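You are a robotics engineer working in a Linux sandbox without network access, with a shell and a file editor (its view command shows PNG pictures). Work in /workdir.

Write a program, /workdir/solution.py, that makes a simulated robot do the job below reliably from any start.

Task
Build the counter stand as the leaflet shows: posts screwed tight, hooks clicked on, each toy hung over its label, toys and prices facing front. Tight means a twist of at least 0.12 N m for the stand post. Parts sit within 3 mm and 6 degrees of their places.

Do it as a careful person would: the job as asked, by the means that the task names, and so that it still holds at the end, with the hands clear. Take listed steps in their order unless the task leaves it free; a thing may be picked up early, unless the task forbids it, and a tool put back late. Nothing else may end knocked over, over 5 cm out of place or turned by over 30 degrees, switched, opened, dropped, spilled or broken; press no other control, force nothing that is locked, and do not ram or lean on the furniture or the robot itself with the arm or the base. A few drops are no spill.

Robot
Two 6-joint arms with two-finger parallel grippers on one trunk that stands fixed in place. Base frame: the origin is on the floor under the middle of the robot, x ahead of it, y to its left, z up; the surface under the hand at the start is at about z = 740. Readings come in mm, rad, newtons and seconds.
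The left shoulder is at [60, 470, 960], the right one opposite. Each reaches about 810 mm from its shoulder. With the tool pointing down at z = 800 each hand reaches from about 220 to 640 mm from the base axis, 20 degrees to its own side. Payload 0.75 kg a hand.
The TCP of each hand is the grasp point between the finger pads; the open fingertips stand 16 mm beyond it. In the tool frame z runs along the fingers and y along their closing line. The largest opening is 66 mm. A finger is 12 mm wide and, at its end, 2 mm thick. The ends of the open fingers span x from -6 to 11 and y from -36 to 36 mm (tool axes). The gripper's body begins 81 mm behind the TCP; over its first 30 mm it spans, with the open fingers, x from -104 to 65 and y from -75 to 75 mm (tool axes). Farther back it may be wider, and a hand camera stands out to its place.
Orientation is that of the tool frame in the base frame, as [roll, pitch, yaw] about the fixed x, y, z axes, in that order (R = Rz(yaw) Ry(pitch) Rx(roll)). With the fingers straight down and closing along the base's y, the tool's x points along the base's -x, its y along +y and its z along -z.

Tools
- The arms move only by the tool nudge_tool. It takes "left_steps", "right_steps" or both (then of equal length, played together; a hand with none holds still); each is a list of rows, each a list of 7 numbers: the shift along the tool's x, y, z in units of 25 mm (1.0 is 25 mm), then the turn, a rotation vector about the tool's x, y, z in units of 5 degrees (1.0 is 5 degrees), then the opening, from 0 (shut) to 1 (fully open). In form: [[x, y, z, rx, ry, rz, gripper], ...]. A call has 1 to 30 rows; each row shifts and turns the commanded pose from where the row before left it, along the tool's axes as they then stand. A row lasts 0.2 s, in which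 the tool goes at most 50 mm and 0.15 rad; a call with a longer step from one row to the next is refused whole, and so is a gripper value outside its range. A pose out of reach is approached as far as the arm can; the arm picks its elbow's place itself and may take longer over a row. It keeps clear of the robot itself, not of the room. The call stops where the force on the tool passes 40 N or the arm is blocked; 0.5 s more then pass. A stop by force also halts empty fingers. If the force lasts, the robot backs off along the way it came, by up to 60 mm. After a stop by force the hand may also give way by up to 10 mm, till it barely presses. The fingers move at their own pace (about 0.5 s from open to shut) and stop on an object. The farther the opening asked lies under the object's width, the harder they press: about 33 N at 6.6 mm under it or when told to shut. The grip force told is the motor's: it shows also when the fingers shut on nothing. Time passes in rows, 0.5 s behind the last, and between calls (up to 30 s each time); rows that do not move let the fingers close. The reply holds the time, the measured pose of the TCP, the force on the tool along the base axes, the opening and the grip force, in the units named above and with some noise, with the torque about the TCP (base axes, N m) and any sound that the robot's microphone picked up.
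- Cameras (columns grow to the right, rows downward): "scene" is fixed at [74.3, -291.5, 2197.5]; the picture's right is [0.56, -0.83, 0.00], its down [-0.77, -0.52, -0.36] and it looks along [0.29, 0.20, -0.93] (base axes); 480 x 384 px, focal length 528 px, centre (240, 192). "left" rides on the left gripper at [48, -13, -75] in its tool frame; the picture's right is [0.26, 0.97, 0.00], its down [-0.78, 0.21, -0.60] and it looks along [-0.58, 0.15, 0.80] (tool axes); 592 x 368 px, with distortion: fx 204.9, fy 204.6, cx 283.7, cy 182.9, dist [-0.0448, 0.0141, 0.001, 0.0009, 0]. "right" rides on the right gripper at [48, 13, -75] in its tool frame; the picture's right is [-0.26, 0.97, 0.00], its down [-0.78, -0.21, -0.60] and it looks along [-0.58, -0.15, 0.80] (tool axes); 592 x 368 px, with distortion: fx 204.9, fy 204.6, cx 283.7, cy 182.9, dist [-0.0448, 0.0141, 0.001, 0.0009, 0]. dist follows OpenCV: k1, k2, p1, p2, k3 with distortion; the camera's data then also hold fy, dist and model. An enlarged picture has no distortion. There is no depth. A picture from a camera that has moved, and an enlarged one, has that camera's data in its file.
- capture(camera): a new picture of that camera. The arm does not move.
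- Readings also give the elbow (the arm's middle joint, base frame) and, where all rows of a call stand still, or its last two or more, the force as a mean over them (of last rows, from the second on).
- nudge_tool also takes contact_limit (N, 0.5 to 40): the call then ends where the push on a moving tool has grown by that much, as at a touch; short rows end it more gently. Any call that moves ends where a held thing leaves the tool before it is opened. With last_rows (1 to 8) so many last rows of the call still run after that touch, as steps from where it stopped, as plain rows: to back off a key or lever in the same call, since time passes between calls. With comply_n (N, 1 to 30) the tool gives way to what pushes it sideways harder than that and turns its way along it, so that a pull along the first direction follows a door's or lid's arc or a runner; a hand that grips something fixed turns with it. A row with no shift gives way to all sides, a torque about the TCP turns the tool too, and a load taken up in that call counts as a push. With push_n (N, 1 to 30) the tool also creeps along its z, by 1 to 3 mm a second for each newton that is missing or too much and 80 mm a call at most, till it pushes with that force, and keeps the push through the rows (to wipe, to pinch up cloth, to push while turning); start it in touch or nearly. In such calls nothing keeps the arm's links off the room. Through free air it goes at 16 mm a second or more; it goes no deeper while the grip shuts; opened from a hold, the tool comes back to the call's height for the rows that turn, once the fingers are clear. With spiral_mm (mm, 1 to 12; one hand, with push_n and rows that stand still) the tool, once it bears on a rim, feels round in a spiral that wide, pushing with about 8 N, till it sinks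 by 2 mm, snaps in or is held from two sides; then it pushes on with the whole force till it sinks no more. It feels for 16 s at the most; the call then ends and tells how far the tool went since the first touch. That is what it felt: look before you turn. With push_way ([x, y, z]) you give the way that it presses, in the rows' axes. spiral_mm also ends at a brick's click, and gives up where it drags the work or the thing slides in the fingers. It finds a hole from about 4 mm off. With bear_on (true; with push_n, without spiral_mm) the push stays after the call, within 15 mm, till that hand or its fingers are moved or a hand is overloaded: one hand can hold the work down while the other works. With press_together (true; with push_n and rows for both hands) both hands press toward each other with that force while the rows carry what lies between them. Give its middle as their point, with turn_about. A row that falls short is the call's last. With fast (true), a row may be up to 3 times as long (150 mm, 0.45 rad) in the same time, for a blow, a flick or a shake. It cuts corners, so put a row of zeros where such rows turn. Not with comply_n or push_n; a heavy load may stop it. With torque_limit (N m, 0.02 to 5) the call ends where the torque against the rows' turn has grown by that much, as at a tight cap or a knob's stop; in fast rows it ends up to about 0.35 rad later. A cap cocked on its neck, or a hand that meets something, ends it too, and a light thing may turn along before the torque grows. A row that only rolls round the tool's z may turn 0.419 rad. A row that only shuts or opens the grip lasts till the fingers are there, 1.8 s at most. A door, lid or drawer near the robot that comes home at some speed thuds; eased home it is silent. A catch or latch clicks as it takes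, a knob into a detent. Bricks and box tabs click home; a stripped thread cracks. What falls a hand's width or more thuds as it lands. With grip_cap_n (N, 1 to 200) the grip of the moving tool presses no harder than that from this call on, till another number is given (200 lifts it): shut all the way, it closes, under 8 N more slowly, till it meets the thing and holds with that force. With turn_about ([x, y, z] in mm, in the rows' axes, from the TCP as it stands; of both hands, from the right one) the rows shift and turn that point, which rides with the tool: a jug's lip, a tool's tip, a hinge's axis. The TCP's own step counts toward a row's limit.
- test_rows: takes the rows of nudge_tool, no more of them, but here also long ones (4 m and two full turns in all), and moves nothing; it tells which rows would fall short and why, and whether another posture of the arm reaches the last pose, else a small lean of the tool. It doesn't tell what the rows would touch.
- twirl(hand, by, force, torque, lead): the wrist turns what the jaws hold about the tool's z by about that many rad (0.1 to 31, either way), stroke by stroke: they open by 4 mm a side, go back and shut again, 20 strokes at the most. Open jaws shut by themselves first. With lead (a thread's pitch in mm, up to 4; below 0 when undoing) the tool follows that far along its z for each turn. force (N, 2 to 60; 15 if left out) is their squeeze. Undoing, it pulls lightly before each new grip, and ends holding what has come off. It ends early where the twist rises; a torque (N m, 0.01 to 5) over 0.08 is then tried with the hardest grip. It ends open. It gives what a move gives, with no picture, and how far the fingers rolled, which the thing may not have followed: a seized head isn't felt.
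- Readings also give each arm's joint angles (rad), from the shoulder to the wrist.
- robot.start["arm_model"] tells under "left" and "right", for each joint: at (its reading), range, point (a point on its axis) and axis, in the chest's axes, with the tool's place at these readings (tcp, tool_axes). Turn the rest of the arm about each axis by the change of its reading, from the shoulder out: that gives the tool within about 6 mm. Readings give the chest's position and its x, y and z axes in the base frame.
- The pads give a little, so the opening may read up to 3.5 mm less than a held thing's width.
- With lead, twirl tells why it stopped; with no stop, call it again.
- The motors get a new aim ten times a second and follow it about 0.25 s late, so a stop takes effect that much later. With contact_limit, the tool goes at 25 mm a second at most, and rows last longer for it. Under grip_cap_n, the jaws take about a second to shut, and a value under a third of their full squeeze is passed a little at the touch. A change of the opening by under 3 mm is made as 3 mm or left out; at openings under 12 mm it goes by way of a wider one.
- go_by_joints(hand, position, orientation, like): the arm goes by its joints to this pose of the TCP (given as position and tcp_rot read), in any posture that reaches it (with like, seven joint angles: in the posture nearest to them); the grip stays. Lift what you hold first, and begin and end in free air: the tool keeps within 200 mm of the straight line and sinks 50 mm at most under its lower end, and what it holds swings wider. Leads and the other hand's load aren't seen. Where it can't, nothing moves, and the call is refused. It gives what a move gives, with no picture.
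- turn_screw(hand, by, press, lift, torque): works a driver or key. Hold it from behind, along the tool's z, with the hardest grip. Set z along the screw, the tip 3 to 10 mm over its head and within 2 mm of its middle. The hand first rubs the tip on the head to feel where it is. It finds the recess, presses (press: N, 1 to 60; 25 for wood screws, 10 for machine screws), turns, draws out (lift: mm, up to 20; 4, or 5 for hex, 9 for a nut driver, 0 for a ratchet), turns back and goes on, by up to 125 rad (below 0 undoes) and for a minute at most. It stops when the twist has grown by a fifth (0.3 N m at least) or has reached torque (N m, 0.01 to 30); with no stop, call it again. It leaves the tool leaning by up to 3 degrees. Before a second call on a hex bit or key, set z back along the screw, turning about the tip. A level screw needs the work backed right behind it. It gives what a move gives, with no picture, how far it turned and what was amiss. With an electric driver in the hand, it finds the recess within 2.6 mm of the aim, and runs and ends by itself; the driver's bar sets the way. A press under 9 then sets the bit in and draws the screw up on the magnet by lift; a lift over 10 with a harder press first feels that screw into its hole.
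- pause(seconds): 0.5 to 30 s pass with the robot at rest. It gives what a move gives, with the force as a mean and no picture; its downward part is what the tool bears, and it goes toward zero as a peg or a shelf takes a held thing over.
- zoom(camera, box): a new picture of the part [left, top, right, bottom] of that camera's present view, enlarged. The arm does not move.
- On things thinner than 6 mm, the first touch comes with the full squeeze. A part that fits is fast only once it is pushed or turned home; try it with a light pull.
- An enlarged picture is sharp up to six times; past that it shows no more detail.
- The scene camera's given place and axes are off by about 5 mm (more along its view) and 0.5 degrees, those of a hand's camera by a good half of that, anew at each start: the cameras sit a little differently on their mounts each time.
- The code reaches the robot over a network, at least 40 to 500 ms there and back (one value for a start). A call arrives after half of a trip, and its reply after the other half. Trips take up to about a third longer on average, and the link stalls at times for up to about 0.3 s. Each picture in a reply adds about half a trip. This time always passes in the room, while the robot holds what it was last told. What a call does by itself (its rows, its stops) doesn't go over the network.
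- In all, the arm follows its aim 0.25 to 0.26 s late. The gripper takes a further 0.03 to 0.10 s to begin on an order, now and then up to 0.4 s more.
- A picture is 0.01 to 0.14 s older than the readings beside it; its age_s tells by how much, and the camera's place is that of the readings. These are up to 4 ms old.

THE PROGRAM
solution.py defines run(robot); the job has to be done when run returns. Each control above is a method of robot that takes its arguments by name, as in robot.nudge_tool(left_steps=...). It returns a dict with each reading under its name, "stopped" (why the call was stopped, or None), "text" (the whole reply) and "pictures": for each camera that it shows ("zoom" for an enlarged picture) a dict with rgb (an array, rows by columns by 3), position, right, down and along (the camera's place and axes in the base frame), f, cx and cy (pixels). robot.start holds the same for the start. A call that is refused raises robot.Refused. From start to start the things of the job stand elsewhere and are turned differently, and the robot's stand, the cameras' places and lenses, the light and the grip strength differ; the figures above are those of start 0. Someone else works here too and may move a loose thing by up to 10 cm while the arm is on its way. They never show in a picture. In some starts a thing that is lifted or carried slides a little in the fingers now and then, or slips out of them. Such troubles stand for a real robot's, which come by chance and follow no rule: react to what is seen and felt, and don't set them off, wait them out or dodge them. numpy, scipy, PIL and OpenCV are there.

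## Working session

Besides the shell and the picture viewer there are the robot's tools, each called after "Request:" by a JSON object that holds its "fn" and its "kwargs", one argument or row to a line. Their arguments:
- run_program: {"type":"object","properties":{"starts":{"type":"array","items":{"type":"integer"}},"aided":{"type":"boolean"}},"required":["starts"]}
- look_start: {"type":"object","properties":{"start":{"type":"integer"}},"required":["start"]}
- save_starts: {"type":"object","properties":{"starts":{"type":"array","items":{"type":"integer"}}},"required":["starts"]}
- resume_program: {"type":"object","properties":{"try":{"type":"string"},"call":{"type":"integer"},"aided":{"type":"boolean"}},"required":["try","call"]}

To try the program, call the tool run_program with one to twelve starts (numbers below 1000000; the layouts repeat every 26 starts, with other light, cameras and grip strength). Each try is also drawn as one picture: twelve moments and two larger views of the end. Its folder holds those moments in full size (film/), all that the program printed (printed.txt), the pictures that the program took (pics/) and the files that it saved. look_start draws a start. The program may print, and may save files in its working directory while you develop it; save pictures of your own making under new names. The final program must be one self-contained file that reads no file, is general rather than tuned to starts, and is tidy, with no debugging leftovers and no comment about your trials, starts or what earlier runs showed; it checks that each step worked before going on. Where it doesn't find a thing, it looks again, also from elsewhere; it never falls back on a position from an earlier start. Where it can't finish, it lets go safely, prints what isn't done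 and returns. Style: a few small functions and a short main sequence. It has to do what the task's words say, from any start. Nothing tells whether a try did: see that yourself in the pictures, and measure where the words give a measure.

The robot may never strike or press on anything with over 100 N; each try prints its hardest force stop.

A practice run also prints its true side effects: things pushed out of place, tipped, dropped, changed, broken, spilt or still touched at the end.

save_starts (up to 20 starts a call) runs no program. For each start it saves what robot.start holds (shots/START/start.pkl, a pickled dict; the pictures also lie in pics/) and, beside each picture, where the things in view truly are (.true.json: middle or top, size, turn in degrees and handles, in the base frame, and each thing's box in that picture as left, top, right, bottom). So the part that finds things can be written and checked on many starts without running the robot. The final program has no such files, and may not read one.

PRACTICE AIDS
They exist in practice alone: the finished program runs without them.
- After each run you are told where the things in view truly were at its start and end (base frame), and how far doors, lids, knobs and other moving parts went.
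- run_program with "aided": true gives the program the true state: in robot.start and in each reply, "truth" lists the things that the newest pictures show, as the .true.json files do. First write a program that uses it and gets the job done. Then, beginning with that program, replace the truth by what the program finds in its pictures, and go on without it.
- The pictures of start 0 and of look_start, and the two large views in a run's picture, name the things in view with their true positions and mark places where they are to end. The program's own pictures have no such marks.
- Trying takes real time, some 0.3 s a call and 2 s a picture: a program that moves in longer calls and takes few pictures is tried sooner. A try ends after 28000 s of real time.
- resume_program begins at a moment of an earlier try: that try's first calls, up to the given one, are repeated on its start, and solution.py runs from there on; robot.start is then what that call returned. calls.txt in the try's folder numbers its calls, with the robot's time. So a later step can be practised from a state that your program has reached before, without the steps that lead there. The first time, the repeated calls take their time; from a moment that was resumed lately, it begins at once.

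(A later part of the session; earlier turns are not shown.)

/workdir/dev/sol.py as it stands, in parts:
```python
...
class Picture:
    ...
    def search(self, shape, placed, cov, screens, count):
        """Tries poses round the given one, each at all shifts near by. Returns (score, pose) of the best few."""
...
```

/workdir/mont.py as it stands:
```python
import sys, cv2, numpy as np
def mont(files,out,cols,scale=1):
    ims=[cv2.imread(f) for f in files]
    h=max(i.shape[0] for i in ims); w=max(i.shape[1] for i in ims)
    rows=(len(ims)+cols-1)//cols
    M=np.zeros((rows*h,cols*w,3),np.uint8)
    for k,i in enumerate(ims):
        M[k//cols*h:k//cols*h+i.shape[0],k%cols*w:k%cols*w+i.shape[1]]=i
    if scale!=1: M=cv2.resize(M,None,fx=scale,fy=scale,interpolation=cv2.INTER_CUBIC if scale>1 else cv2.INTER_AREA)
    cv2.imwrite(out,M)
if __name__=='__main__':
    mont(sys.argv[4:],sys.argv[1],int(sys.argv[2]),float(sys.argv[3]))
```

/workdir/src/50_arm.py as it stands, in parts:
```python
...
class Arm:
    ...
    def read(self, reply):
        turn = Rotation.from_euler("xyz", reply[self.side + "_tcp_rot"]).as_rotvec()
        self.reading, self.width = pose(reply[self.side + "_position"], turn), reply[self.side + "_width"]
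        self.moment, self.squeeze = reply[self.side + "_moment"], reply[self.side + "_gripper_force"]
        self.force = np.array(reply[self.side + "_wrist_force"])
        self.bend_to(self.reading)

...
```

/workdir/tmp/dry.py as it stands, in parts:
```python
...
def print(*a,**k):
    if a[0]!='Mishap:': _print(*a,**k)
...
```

```bash
cd /workdir && ./lg 040_start58 'INSTALL|PICK|GRIP|HANDOVER|SEAT|STEP|MISHAP|DOWN|PRINT|fit|SITS' 200 890 1130 | head -150
```

```text
896 INSTALL toy card 7 0
896 PICK toy card 0 4 0 14 3.6 129 [-31.61 0 54.28] [0.87 0 -0.5]
903 PRINT toy card 0 [0.72 0.45 0.55 0.4] [0.72 0 0.24 0]
903 fit l_toy_card ok 0.78 sur 0.3 inno [0.3 0.2 0.1 0.2 -0.1 0.1] at [487 578.4 752.7]
907 PRINT toy card 0 [0.71 0.45 0.55 0.42] [0.71 0 0.22 0]
907 fit l_toy_card ok 0.75 sur 0.2 inno [-0.2 -0.1 0.1 -0.1 0 0] at [486.9 578.5 752.7]
911 GRIP toy card 1.6 2.7 22.8
912 SEAT 0.3
917 fit r_toy_card FAIL 0.16 sur 0.2 inno [1.6 0.2 -1.2 0.5 -1.6 -0.5] at [459.1 184.4 860.8]
918 fit l_toy_card ok 0.57 sur 13.0 inno [-6.6 -5.5 -9.4 -10.3 8.9 7] at [454.1 190.7 852.7]
919 fit s_base ok 0.98 sur 0.3 inno [0 0.1 -0.2 -0.1 0 0.2] at [536.2 51.8 752.4]
920 fit r_toy_card FAIL 0.15 sur 0.3 inno [-1.8 0.1 0.7 0 1.2 0] at [454.1 190.7 852.7]
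920 fit r_hook FAIL 0.42 sur 1.0 inno [0.4 0.1 0.9 -1.4 -0.1 0.8] at [527.8 179.6 918.7]
921 fit s_toy_card ok 0.91 sur 6.7 inno [5.6 0.1 -0.3 0.7 3.9 -0.2] at [455 185.4 851.3]
921 fit s_hook ok 0.70 sur 0.5 inno [-0.6 0 0.7 -1.1 -0.2 0] at [527.8 180.2 919.4]
924 fit r_toy_card FAIL 0.08 sur 0.1 inno [-0.2 -0.2 0.1 0 -0.1 0] at [477.9 181.5 862.6]
924 fit r_hook FAIL 0.34 sur 0.8 inno [0.5 0.4 -0.2 0.3 0 0.1] at [527.8 180.2 919.4]
925 fit l_toy_card ok 0.55 sur 2.2 inno [-0.1 -0.9 0.1 -0.3 0 0] at [478.4 181.9 864.3]
925 fit l_hook ok 0.68 sur 0.6 inno [0 -0.1 -0.1 0.4 0.1 0] at [527.8 180.2 919.2]
926 fit s_toy_card FAIL 0.33 sur 1.8 inno [-0.2 -0.9 -0.3 0.1 0 -0.1] at [478.5 181.9 864.2]
926 fit s_hook ok 0.68 sur 0.1 inno [-0.1 0 0 -0.1 0.1 0] at [527.8 180.2 919.2]
930 fit r_toy_card FAIL 0.11 sur 0.4 inno [-2.5 -0.2 0.7 0 0.8 -0.1] at [484.5 180.3 862.1]
930 fit r_hook FAIL 0.37 sur 0.4 inno [0.5 -0.1 -0.1 0.2 0 0] at [527.8 180.2 919.2]
931 fit l_toy_card FAIL 0.37 sur 0.3 inno [-2.4 0.4 -0.5 0 0.9 0.3] at [485.1 180.8 862.5]
931 fit l_hook ok 0.68 sur 0.7 inno [0.6 0.7 0.3 0.1 0.1 -0.1] at [528.2 180.1 919.2]
931 STEP 1 ([[-0.2, -39.0, 8.2]], [-0.2, 0.2, -0.2]) [-2.7 0 0.6]
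933 fit r_toy_card FAIL 0.11 sur 0.2 inno [1.6 -0.4 0.5 0.2 -0.7 -0.8] at [489.5 177.7 853.7]
933 fit r_hook FAIL 0.41 sur 0.6 inno [0.7 0.8 0 -0.1 0 0] at [528.2 180.1 919.2]
934 fit l_toy_card FAIL 0.26 sur 0.4 inno [1.5 -0.9 -0.1 -0.8 -1.3 -0.6] at [490.4 177.9 853.7]
934 fit l_hook ok 0.68 sur 0.5 inno [0.6 0.6 0.1 0.1 0.1 -0.1] at [528.6 179.8 919.2]
934 STEP 2 ([[2.9, -33.9, -0.5]], [-0.5, 0.3, -2.1]) [-8.1 3.3 0.4]
936 fit r_toy_card FAIL 0.13 sur 0.6 inno [1.4 -0.6 1.5 0.5 0.8 -1] at [490.3 177.1 852.4]
936 fit r_hook FAIL 0.43 sur 0.3 inno [0.4 0.5 0 -0.1 0 0.1] at [528.6 179.8 919.2]
937 fit l_toy_card FAIL 0.31 sur 0.3 inno [3.7 -1.3 1.8 -0.4 -1.9 -0.8] at [490.8 177.3 852.7]
937 fit l_hook ok 0.72 sur 0.6 inno [0.6 0.6 0.3 -0.1 0 0] at [528.8 179.8 919.3]
937 STEP 2 ([[3.7, -33.8, -1.6]], [-0.1, 0.4, -2.1]) [-7.2 2.2 -2.5]
939 fit r_toy_card FAIL 0.15 sur 0.4 inno [0.9 -0.1 0.1 0.9 1.1 -0.9] at [490.6 177 851.8]
939 fit r_hook FAIL 0.43 sur 0.4 inno [0.4 0.5 0.2 0 0 0.2] at [528.8 179.8 919.3]
940 fit l_toy_card FAIL 0.39 sur 7.2 inno [-0.4 -7.5 2.8 -6.4 0.8 -0.5] at [490.9 177.2 851.9]
940 fit l_hook ok 0.71 sur 0.4 inno [0.7 0.3 0 -0.1 0 -0.1] at [529 179.2 919.3]
940 STEP 2 ([[3.3, -33.8, -2.3]], [-0.2, 0.6, -2.0]) [-6.8 0.4 -3.2]
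944 fit s_base ok 0.98 sur 0.5 inno [-0.9 -0.7 -0.2 -0.1 0 0.1] at [536.4 51.8 752.4]
945 fit r_toy_card FAIL 0.14 sur 0.2 inno [1.7 -0.1 -0.5 0.3 -1.3 -0.8] at [470.8 180.8 861.8]
945 fit r_hook FAIL 0.38 sur 1.1 inno [0.8 0.5 -0.1 0.1 0 0.1] at [528.1 180.1 919.3]
946 fit s_toy_card ok 0.58 sur 3.6 inno [1.9 2.6 0.6 3.4 -4.2 -2.5] at [473 178.2 862.6]
946 fit s_hook ok 0.69 sur 0.1 inno [0.2 0.1 0 0 0.1 0.1] at [528.1 179.9 919.3]
949 fit r_toy_card FAIL 0.15 sur 0.1 inno [0 -0.2 0.4 -0.1 -0.6 -0.1] at [478.8 180.7 863.1]
949 fit r_hook FAIL 0.36 sur 0.2 inno [0.4 0.1 0 0 0 -0.1] at [528.1 179.9 919.3]
950 fit l_toy_card FAIL 0.36 sur 1.7 inno [5.6 -2.3 7.4 -1 -4 -0.1] at [479 181.2 863.4]
950 fit l_hook ok 0.61 sur 1.5 inno [0.7 0.3 -0.4 0.1 0.1 -0.1] at [528.2 179.9 919.2]
951 fit s_toy_card FAIL 0.50 sur 1.7 inno [-5.3 0.9 -6 0.8 4.3 -0.3] at [479 181.2 863.5]
951 fit s_hook ok 0.68 sur 0.1 inno [0 0 0 0 0 0.1] at [528.2 179.9 919.2]
954 fit r_toy_card FAIL 0.16 sur 0.7 inno [-2.3 -0.3 -0.7 -0.1 -1.2 -0.7] at [484.2 180.9 862.3]
954 fit r_hook FAIL 0.34 sur 0.4 inno [0.6 0.1 0.1 0.1 0 0] at [528.2 179.9 919.2]
955 fit l_toy_card FAIL 0.37 sur 3.5 inno [0.7 0.3 5 1.4 2.7 1.5] at [484.7 181.2 862.4]
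955 fit l_hook ok 0.65 sur 0.2 inno [-0.1 0.4 0 -0.1 0 -0.1] at [528.5 180 919.2]
955 STEP 1 ([[-0.5, -39.7, 8.3]], [0.0, 0.0, -0.3]) [-2.5 0.4 0.5]
957 fit r_toy_card FAIL 0.13 sur 0.2 inno [-0.6 0 1.4 0.3 -0.4 -0.5] at [488.9 177.4 854.1]
957 fit r_hook FAIL 0.40 sur 0.8 inno [0.5 1 0.2 -0.1 0 -0.1] at [528.5 180 919.2]
958 fit l_toy_card FAIL 0.34 sur 1.1 inno [1.3 0.3 1.8 -0.5 0.4 1.9] at [489.3 177.8 854.3]
958 fit l_hook ok 0.67 sur 1.5 inno [0.6 0.6 0.8 0 0.1 -0.1] at [528.9 179.8 919.3]
958 STEP 2 ([[3.1, -35.1, -0.6]], [-0.4, 0.2, -2.2]) [-6.9 3.5 -0.4]
960 fit r_toy_card FAIL 0.13 sur 0.3 inno [-0.3 -1.1 -0.3 -0.9 -1.9 -0.3] at [489.6 177.3 853.3]
960 fit r_hook FAIL 0.41 sur 0.8 inno [0.4 1 0.2 -0.1 0 0] at [528.9 179.8 919.3]
961 fit l_toy_card FAIL 0.34 sur 0.8 inno [1.4 0 3 -0.5 0.5 1.8] at [489.8 177.7 853.5]
961 fit l_hook ok 0.65 sur 1.1 inno [1.1 1 0.1 -0.1 0.1 -0.1] at [529.6 179 919.3]
961 STEP 2 ([[2.5, -35.5, -0.8]], [-0.2, 0.2, -2.0]) [-7.7 3.5 -1.5]
963 fit r_toy_card FAIL 0.13 sur 0.2 inno [-0.1 -1 -0.3 -0.5 -1.4 -0.8] at [490.7 177 853.5]
963 fit r_hook FAIL 0.39 sur 1.1 inno [-0.2 1 0.4 -0.2 0 0.1] at [529.6 179 919.3]
964 fit l_toy_card FAIL 0.36 sur 0.7 inno [2.6 -0.3 2.9 -1.1 -0.7 1.8] at [490.8 177.9 853.6]
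964 fit l_hook ok 0.66 sur 1.3 inno [0.4 1.2 0.2 -0.2 0 -0.2] at [530.7 178.8 919.3]
964 STEP 2 ([[2.3, -35.5, -0.8]], [-0.3, 0.2, -1.8]) [-7.1 5.1 0.3]
968 fit s_base ok 0.97 sur 1.2 inno [-1.1 -1.4 -0.2 -0.1 0 0.3] at [536.7 51.7 752.4]
969 fit r_toy_card FAIL 0.16 sur 0.0 inno [0 0.1 0.4 0 0.6 0.3] at [470 180.3 862.4]
969 fit r_hook FAIL 0.32 sur 0.4 inno [0.5 0.2 -0.2 0 0 0] at [528.6 179.9 919.3]
970 fit s_toy_card ok 0.65 sur 1.5 inno [-3.4 -1.9 -2.4 0 2.1 -2.9] at [468.6 183.8 860]
970 fit s_hook ok 0.68 sur 0.1 inno [0.1 0 0 0 0 0] at [528.6 179.8 919.3]
973 fit r_toy_card FAIL 0.18 sur 0.3 inno [-0.8 0.9 -0.2 0.9 -1.3 -0.3] at [478.1 180 861.9]
973 fit r_hook FAIL 0.19 sur 0.4 inno [0.1 0 -0.5 0 0 0.1] at [528.6 179.8 919.3]
974 fit l_toy_card FAIL 0.36 sur 2.9 inno [0.1 -0.2 -1.4 -1 5 2] at [478.9 180.4 862.2]
974 fit l_hook ok 0.65 sur 2.1 inno [0.4 0.6 -0.7 0.2 0.1 0] at [528.6 179.8 919.2]
975 fit s_toy_card ok 0.64 sur 4.1 inno [-6.2 4.4 -9 3.1 1.8 -0.8] at [485.7 187.3 849.6]
975 fit s_hook ok 0.68 sur 0.1 inno [0.1 -0.1 -0.1 0 0 -0.1] at [528.6 179.7 919.2]
979 fit r_toy_card FAIL 0.12 sur 0.5 inno [-0.8 -0.6 1.2 -0.6 0.3 0.7] at [483.5 180.5 861.7]
979 fit r_hook FAIL 0.21 sur 1.0 inno [0.6 -0.5 -0.7 0 0 -0.1] at [528.6 179.7 919.2]
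980 fit l_toy_card ok 0.59 sur 4.7 inno [-2.2 -1.6 -12.1 -1.5 1.5 -1.3] at [483.9 183.2 849.6]
980 fit l_hook ok 0.63 sur 0.3 inno [-0.2 0.2 -0.3 0.1 0 0] at [528.8 179.9 919.2]
980 STEP 1 ([[-1.0, -39.7, -4.4]], [-1.5, 1.5, -2.0]) [-2.4 1.2 0.7]
982 fit r_toy_card FAIL 0.09 sur 0.3 inno [-0.8 -0.5 1.5 -0.4 0.1 0.5] at [483.1 181.6 848.3]
982 fit r_hook FAIL 0.23 sur 1.5 inno [-0.7 0.6 1 0.1 0 0] at [528.8 179.9 919.2]
983 fit l_toy_card FAIL 0.30 sur 5.7 inno [-4 0.8 1.2 0.1 -3.7 -1] at [483.8 182.2 848.4]
983 fit l_hook ok 0.64 sur 0.5 inno [-0.6 -0.5 0.1 0.1 0 0.1] at [528.5 180.3 919.2]
983 STEP 1 ([[0.6, -39.5, -5.9]], [-1.5, 1.7, -2.2]) [-1.8 -0.4 -1.2]
985 fit r_toy_card FAIL 0.11 sur 0.2 inno [0.3 -0.9 0.7 -0.8 -0.2 0.6] at [483.7 182.8 847.9]
985 fit r_hook FAIL 0.21 sur 0.2 inno [-0.2 0.2 0.3 0.1 0 0.1] at [528.5 180.3 919.2]
986 fit l_toy_card FAIL 0.01 sur 2.0 inno [-6.5 -0.6 -7.5 -0.3 4.8 -0.5] at [484.2 182.9 848.3]
986 fit l_hook ok 0.65 sur 0.3 inno [-0.4 -0.4 0.2 0.1 0.1 0.1] at [528.2 180.5 919.2]
986 STEP 1 ([[0.2, -38.9, -6.0]], [-1.5, 1.9, -2.2]) [-0.4 1.5 -1.3]
988 MISHAP the toy card jams [0.2, 65.8]
991 fit s_base ok 0.98 sur 0.3 inno [0.5 0.3 -0.1 -0.1 0 -0.1] at [536.8 51.8 752.4]
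991 INSTALL toy card 7 1
991 SEAT 0.4
994 fit r_toy_card FAIL 0.23 sur 1.1 inno [3.8 -0.9 -0.3 -0.7 -5 0.2] at [453.4 176.5 863.4]
995 fit l_toy_card FAIL 0.15 sur 0.2 inno [-1.2 0.4 -2.7 0.3 1.6 0.1] at [454 176.8 863.9]
997 fit r_toy_card FAIL 0.23 sur 1.4 inno [-3.7 3.3 1.1 2.7 4.7 -1.1] at [453.4 176.4 863.5]
998 fit l_toy_card FAIL 0.18 sur 0.2 inno [-0.2 -0.8 -2.4 -0.9 -0.4 0.1] at [454 176.7 863.9]
1000 fit r_toy_card FAIL 0.23 sur 0.3 inno [4.5 -0.6 1.4 0.2 -7 -2] at [457.2 181.5 863]
1001 fit l_toy_card FAIL 0.20 sur 0.2 inno [-0.6 1.8 -3.5 1.6 0.5 -1] at [457.8 181.9 863.4]
1001 DOWN toy card 339 -10.4 45 [703 596 776.] [-0.29 0.92 0.25]
1008 PRINT toy card 0 [0.71 0.51 0.56 0.45] [0.71 0.04 0.22 0.04]
1008 fit s_toy_card ok 0.61 sur 27.1 inno [80.2 8.9 83.6 14.5 -62.3 5.5] at [663.3 484.8 790]
1008 MISHAP the toy card does not show in the fingers [14.2, 65.8]
1011 fit s_base ok 0.98 sur 0.2 inno [0 0.1 -0.1 -0.1 0 0] at [536.9 51.9 752.4]
1011 INSTALL toy card 8 0
1011 PICK toy card 0 5 0 51 14.5 3 [-34.95 0 -58.9] [0.71 0 0.71]
1016 PRINT toy card 0 [0.51 0.75 0.54 0.49] [0.75 0 0.19 0]
1016 fit l_toy_card ok 0.85 sur 0.3 inno [0.5 0 -0.8 -0.1 0 0] at [724.3 207.1 752.6]
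1020 PRINT toy card 0 [0.55 0.73 0.57 0.53] [0.73 0 0.14 0]
1020 fit l_toy_card ok 0.85 sur 0.1 inno [0 -0.1 0.3 0 0 0] at [724.3 206.9 752.6]
1024 GRIP toy card 1.6 5.1 23.0
1025 SEAT inf
1025 HANDOVER toy card 9.2 [20 20 20 20 21 20 20 20 20 20 20 20.] [34.5 0 35.5] [-1 0 -0.]
1029 PRINT toy card 0 [0.54 0.73 0.54 0.5] [0.73 0.01 0.18 0.02]
1029 fit r_toy_card ok 0.91 sur 1.7 inno [-2.8 -0.1 -1.8 0.2 -5.4 0.2] at [291.8 12.5 871.1]
1030 fit l_toy_card ok 0.81 sur 1.0 inno [0.4 -0.3 0.1 0.1 -0.1 -0.4] at [292.4 12.9 871.4]
1035 fit r_toy_card ok 0.53 sur 4.9 inno [-1.6 0.8 -0.7 -0.2 0.3 -0.8] at [291.6 13.8 871.5]
1038 fit r_toy_card ok 0.58 sur 2.3 inno [-1.4 -0.1 -0.8 0 0 -0.3] at [291.8 15.1 871.5]
1040 GRIP toy card 1.6 0.3 23.2
1042 SEAT inf
1042 HANDOVER toy card 5.2 [16 16 17 24 24 24 24 24 24 25 24 24.] [-24.82 0 56.12] [0.26 0 -0.97]
1048 PRINT toy card 0 [0.5 0.75 0.55 0.5] [0.75 0 0.2 0.01]
1048 fit l_toy_card ok 0.81 sur 0.5 inno [2.6 0.5 2.2 -0.2 -0.5 -0.5] at [416.6 75.2 883.4]
1049 fit r_toy_card ok 0.60 sur 0.2 inno [0.3 0 0.1 -0.1 0 -0.1] at [416.7 77 884.1]
1053 fit l_toy_card ok 0.65 sur 1.8 inno [0.7 -0.3 -0.6 0.3 0.2 0.3] at [416.4 74.8 883.4]
1058 fit l_toy_card ok 0.64 sur 0.5 inno [0.6 0.2 -0.6 0.1 0 0.1] at [416.7 74.4 883.7]
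1061 GRIP toy card 1.6 0.6 22.5
1063 SEAT 0.8
1069 PRINT toy card 0 [0.24 0.43 0.03 0.04] [0.43 -0.35 0.15 -0.27]
1069 fit r_toy_card ok 0.70 sur 1.1 inno [-4.4 -0.4 0.9 -0.5 -0.5 -0.7] at [449.8 96 862.6]
1070 fit l_toy_card ok 0.60 sur 1.7 inno [-0.2 -0.9 0.3 0.4 0.4 -0.1] at [449.3 96.4 863.4]
1071 fit s_base ok 0.90 sur 0.2 inno [0.1 -0.1 -0.1 -0.1 0 0] at [536.7 51.8 752.4]
1072 PRINT toy card 0 [0.25 0.44 0.03 0.05] [0.44 -0.35 0.14 -0.19]
1072 fit r_toy_card ok 0.69 sur 1.4 inno [0.7 -0.3 0.1 -0.2 -0.1 0.1] at [449.2 96 863.5]
1072 fit r_hook ok 0.71 sur 1.2 inno [-0.6 0.3 0.9 -0.1 0.9 -0.1] at [527.9 94.9 918.9]
1073 fit s_toy_card ok 0.57 sur 4.3 inno [1.1 -0.6 -0.2 -0.1 -0.2 0.4] at [448.6 95.1 863.1]
1073 fit s_hook ok 0.73 sur 2.2 inno [-0.2 0 0 -0.1 -0.9 0.1] at [527.8 94.8 918.7]
1077 PRINT toy card 0 [0.25 0.53 0.03 0.04] [0.53 -0.41 0.16 -0.26]
1077 fit r_toy_card ok 0.75 sur 0.2 inno [-0.1 0.1 0.3 0 0 0] at [477.2 94.6 861.7]
1077 fit r_hook ok 0.70 sur 0.4 inno [0 0.1 -0.1 0.1 0.2 0] at [527.8 94.8 918.6]
1078 fit l_toy_card FAIL 0.49 sur 0.2 inno [-0.3 -0.1 -0.1 0.1 0.1 0] at [477.9 94.9 861.9]
```

```bash
cd /workdir && ls runs/040_start58/fits | grep -E '^(0903|0907|0917|0918|0921|0925|0994|0995|1008)_.*card.*jpg'; python mont.py tmp/a.jpg 3 0.8 $(ls runs/040_start58/fits/*card*.jpg | grep -E '/(0903|0907|0917|0918|0921|0925|0994|0995|1008)_')
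```

```text
0903_l_toy_card.jpg
0907_l_toy_card.jpg
0917_r_toy_card.jpg
0918_l_toy_card.jpg
0921_s_toy_card.jpg
0925_l_toy_card.jpg
0994_r_toy_card.jpg
0995_l_toy_card.jpg
1008_s_toy_card.jpg
```

View /workdir/tmp/a.jpg

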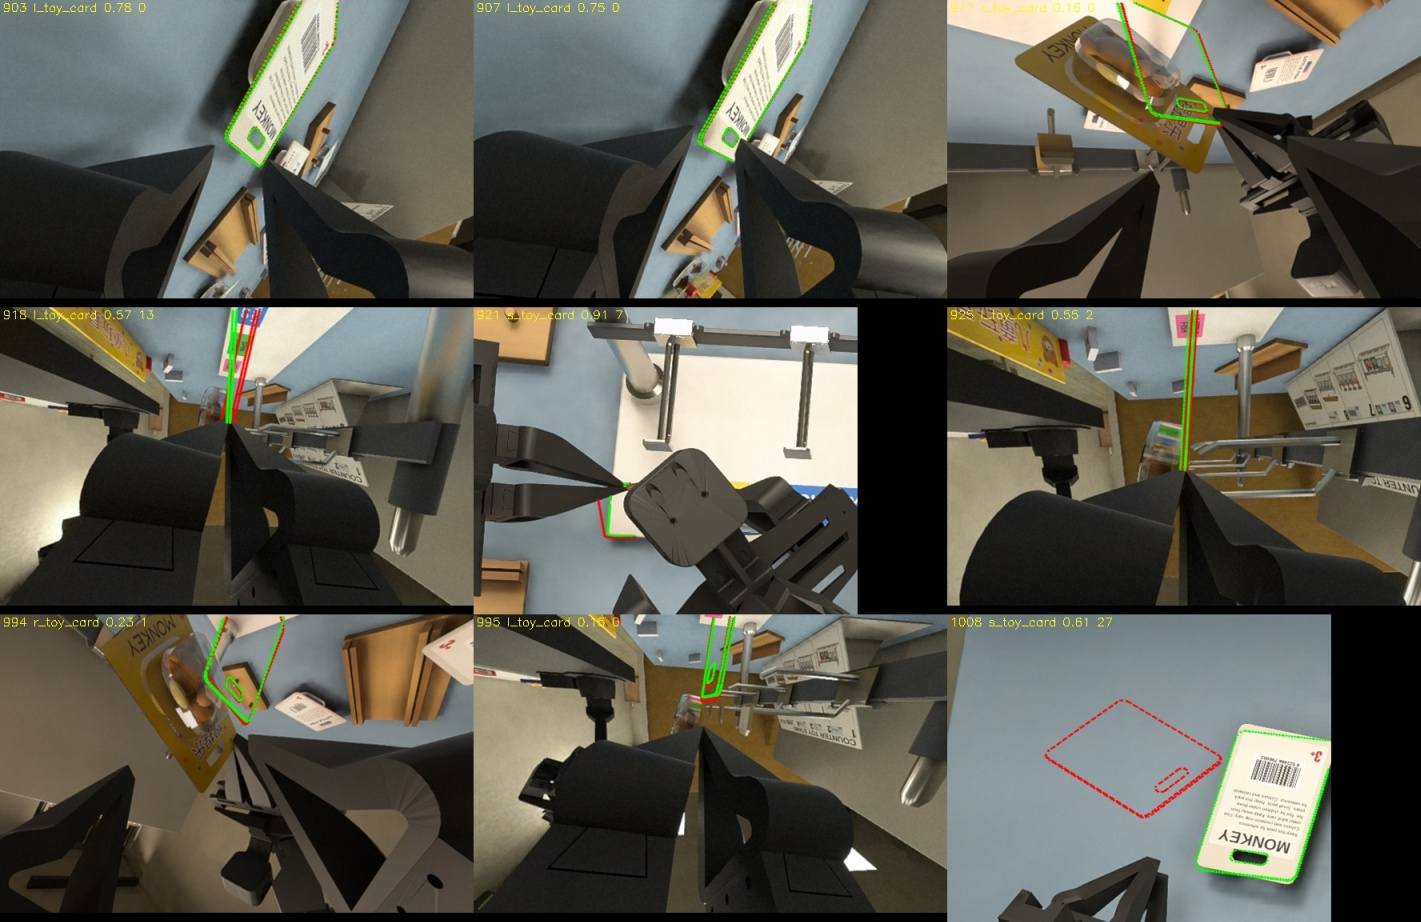

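```bash
cd /workdir && cat > tmp/ex_stats.py <<'E'
import glob,re,collections
C=collections.Counter(); bad=[]; G=collections.defaultdict(list)
for f in sorted(glob.glob('runs/04*/log.txt')+glob.glob('runs/039*/log.txt')):
    L=open(f).read().split('\n')
    for i,l in enumerate(L):
        m=re.search(r'GRIP (\D+) ([\d.]+) ([-\d.]+) ([\d.]+)',l)
        if m: G[m[1],m[2]].append((float(m[3]),float(m[4]),f[5:16],l[1:5]))
        if re.search(r'\] (SEAT \d|HANDOVER)',l):
            fs=[x for x in L[i+1:i+25] if ' fit ' in x][:2]
            if len(fs)<2: continue
            r=[re.search(r'fit (\S+) (\S+) share (\S+) sur (\S+)',x).groups() for x in fs]
            if r[0][0][2:]!=r[1][0][2:]: continue
            C[r[0][0][2:],r[0][1],r[1][1]]+=1
            if r[0][1]!='ok': bad.append((f[5:16],fs[0][1:5],r))
for k in sorted(C): print(k,C[k])
for b in bad: print(*b)
for k,v in sorted(G.items()):
    w=sorted(x[0] for x in v); print(k,len(v),w[:6],w[len(w)//2],w[-4:])
E
python tmp/ex_stats.py
```

```text
('bar', 'FAIL', 'FAIL') 5
('bar', 'ok', 'ok') 40
('base', 'ok', 'ok') 1
('header', 'ok', 'ok') 8
('hook', 'FAIL', 'FAIL') 1
('hook', 'ok', 'ok') 68
('post', 'FAIL', 'FAIL') 1
('post', 'FAIL', 'ok') 6
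('post', 'ok', 'FAIL') 1
('post', 'ok', 'ok') 70
('price_holder', 'ok', 'ok') 47
('toy_card', 'FAIL', 'FAIL') 2
('toy_card', 'FAIL', 'ok') 4
('toy_card', 'ok', 'FAIL') 3
('toy_card', 'ok', 'ok') 91
039_start53 633  [('l_bar', 'FAIL', '0.16', '3.6'), ('r_bar', 'FAIL', '0.17', '0.3')]
039_start54 670  [('r_bar', 'FAIL', '0.27', '0.7'), ('l_bar', 'FAIL', '0.04', '0.1')]
039_start59 708  [('r_bar', 'FAIL', '0.28', '1.0'), ('l_bar', 'FAIL', '0.05', '0.2')]
039_start61 627  [('l_bar', 'FAIL', '0.48', '0.9'), ('r_bar', 'FAIL', '0.25', '0.3')]
039_start70 396  [('l_post', 'FAIL', '0.00', '0.0'), ('r_post', 'ok', '0.77', '0.2')]
039_start72 768  [('l_bar', 'FAIL', '0.08', '0.3'), ('r_bar', 'FAIL', '0.11', '0.2')]
040_start38 1062 [('r_post', 'FAIL', '0.00', '0.0'), ('l_post', 'ok', '0.91', '0.3')]
040_start38 1404 [('r_post', 'FAIL', '0.00', '0.0'), ('l_post', 'ok', '0.72', '0.4')]
040_start41 310  [('r_post', 'FAIL', '0.68', '34.3'), ('l_post', 'FAIL', '0.34', '0.9')]
040_start41 797  [('r_toy_card', 'FAIL', '0.13', '0.2'), ('l_toy_card', 'ok', '0.64', '6.5')]
040_start43 1366 [('r_post', 'FAIL', '0.39', '2.7'), ('l_post', 'ok', '0.50', '5.4')]
040_start45 1493 [('l_hook', 'FAIL', '0.45', '2.9'), ('r_hook', 'FAIL', '0.13', '0.2')]
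040_start48 1388 [('l_post', 'FAIL', '0.00', '0.0'), ('r_post', 'ok', '0.68', '0.6')]
040_start57 1011 [('r_toy_card', 'FAIL', '0.16', '0.9'), ('l_toy_card', 'FAIL', '0.26', '0.2')]
040_start58 917  [('r_toy_card', 'FAIL', '0.16', '0.2'), ('l_toy_card', 'ok', '0.57', '13.0')]
040_start58 994  [('r_toy_card', 'FAIL', '0.23', '1.1'), ('l_toy_card', 'FAIL', '0.15', '0.2')]
040_start58 1112 [('r_toy_card', 'FAIL', '0.22', '0.2'), ('l_toy_card', 'ok', '0.78', '9.6')]
040_start58 1205 [('r_toy_card', 'FAIL', '0.29', '3.7'), ('l_toy_card', 'ok', '0.54', '24.0')]
040_start62 412  [('l_post', 'FAIL', '0.00', '0.0'), ('r_post', 'ok', '0.72', '1.8')]
('bar', '20.0') 3 [0.0, 0.0, 19.5] 0.0 [0.0, 0.0, 19.5]
('bar', '22.0') 13 [21.4, 21.4, 21.4, 21.6, 21.6, 21.6] 21.6 [21.6, 21.6, 21.7, 21.8]
('bar', '3.5') 26 [0.0, 3.5, 3.5, 3.5, 3.5, 3.5] 3.6 [3.6, 3.6, 3.7, 4.8]
('header', '4') 12 [2.9, 2.9, 2.9, 3.0, 3.0, 3.1] 3.1 [3.1, 3.2, 3.2, 3.2]
('hook', '10.6') 3 [9.8, 10.1, 10.1] 10.1 [9.8, 10.1, 10.1]
('hook', '2.7') 13 [1.3, 1.3, 1.3, 1.4, 1.4, 1.4] 1.4 [1.4, 1.4, 1.6, 1.7]
('hook', '24.0') 3 [23.4, 23.6, 24.2] 23.6 [23.4, 23.6, 24.2]
('hook', '3.0') 50 [2.5, 2.5, 2.5, 2.5, 2.5, 2.5] 2.5 [2.7, 2.7, 2.7, 2.9]
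('post', '20') 60 [17.7, 18.5, 18.6, 18.7, 18.7, 18.7] 18.9 [19.2, 19.2, 19.2, 19.2]
('post', '28') 2 [26.5, 27.2] 27.2 [26.5, 27.2]
('price holder', '11') 39 [10.0, 10.1, 10.1, 10.1, 10.1, 10.1] 10.2 [10.4, 10.4, 10.4, 10.4]
('price holder', '52') 12 [51.0, 51.0, 51.0, 51.1, 51.1, 51.1] 51.1 [51.1, 51.1, 51.2, 51.2]
('toy card', '1.6') 95 [0.0, 0.0, 0.0, 0.0, 0.0, 0.0] 0.4 [6.1, 6.1, 7.9, 8.2]
```

```bash
cd /workdir && python mont.py tmp/a.jpg 3 0.8 runs/039_start70/fits/0396_l_post.jpg runs/040_start38/fits/1062_r_post.jpg runs/040_start62/fits/0412_l_post.jpg runs/040_start41/fits/0310_r_post.jpg runs/040_start41/fits/0797_r_toy_card.jpg runs/040_start57/fits/1011_r_toy_card.jpg runs/040_start45/fits/1493_l_hook.jpg runs/039_start53/fits/0633_l_bar.jpg runs/040_start43/fits/1366_r_post.jpg
```

```text
(no output)
```

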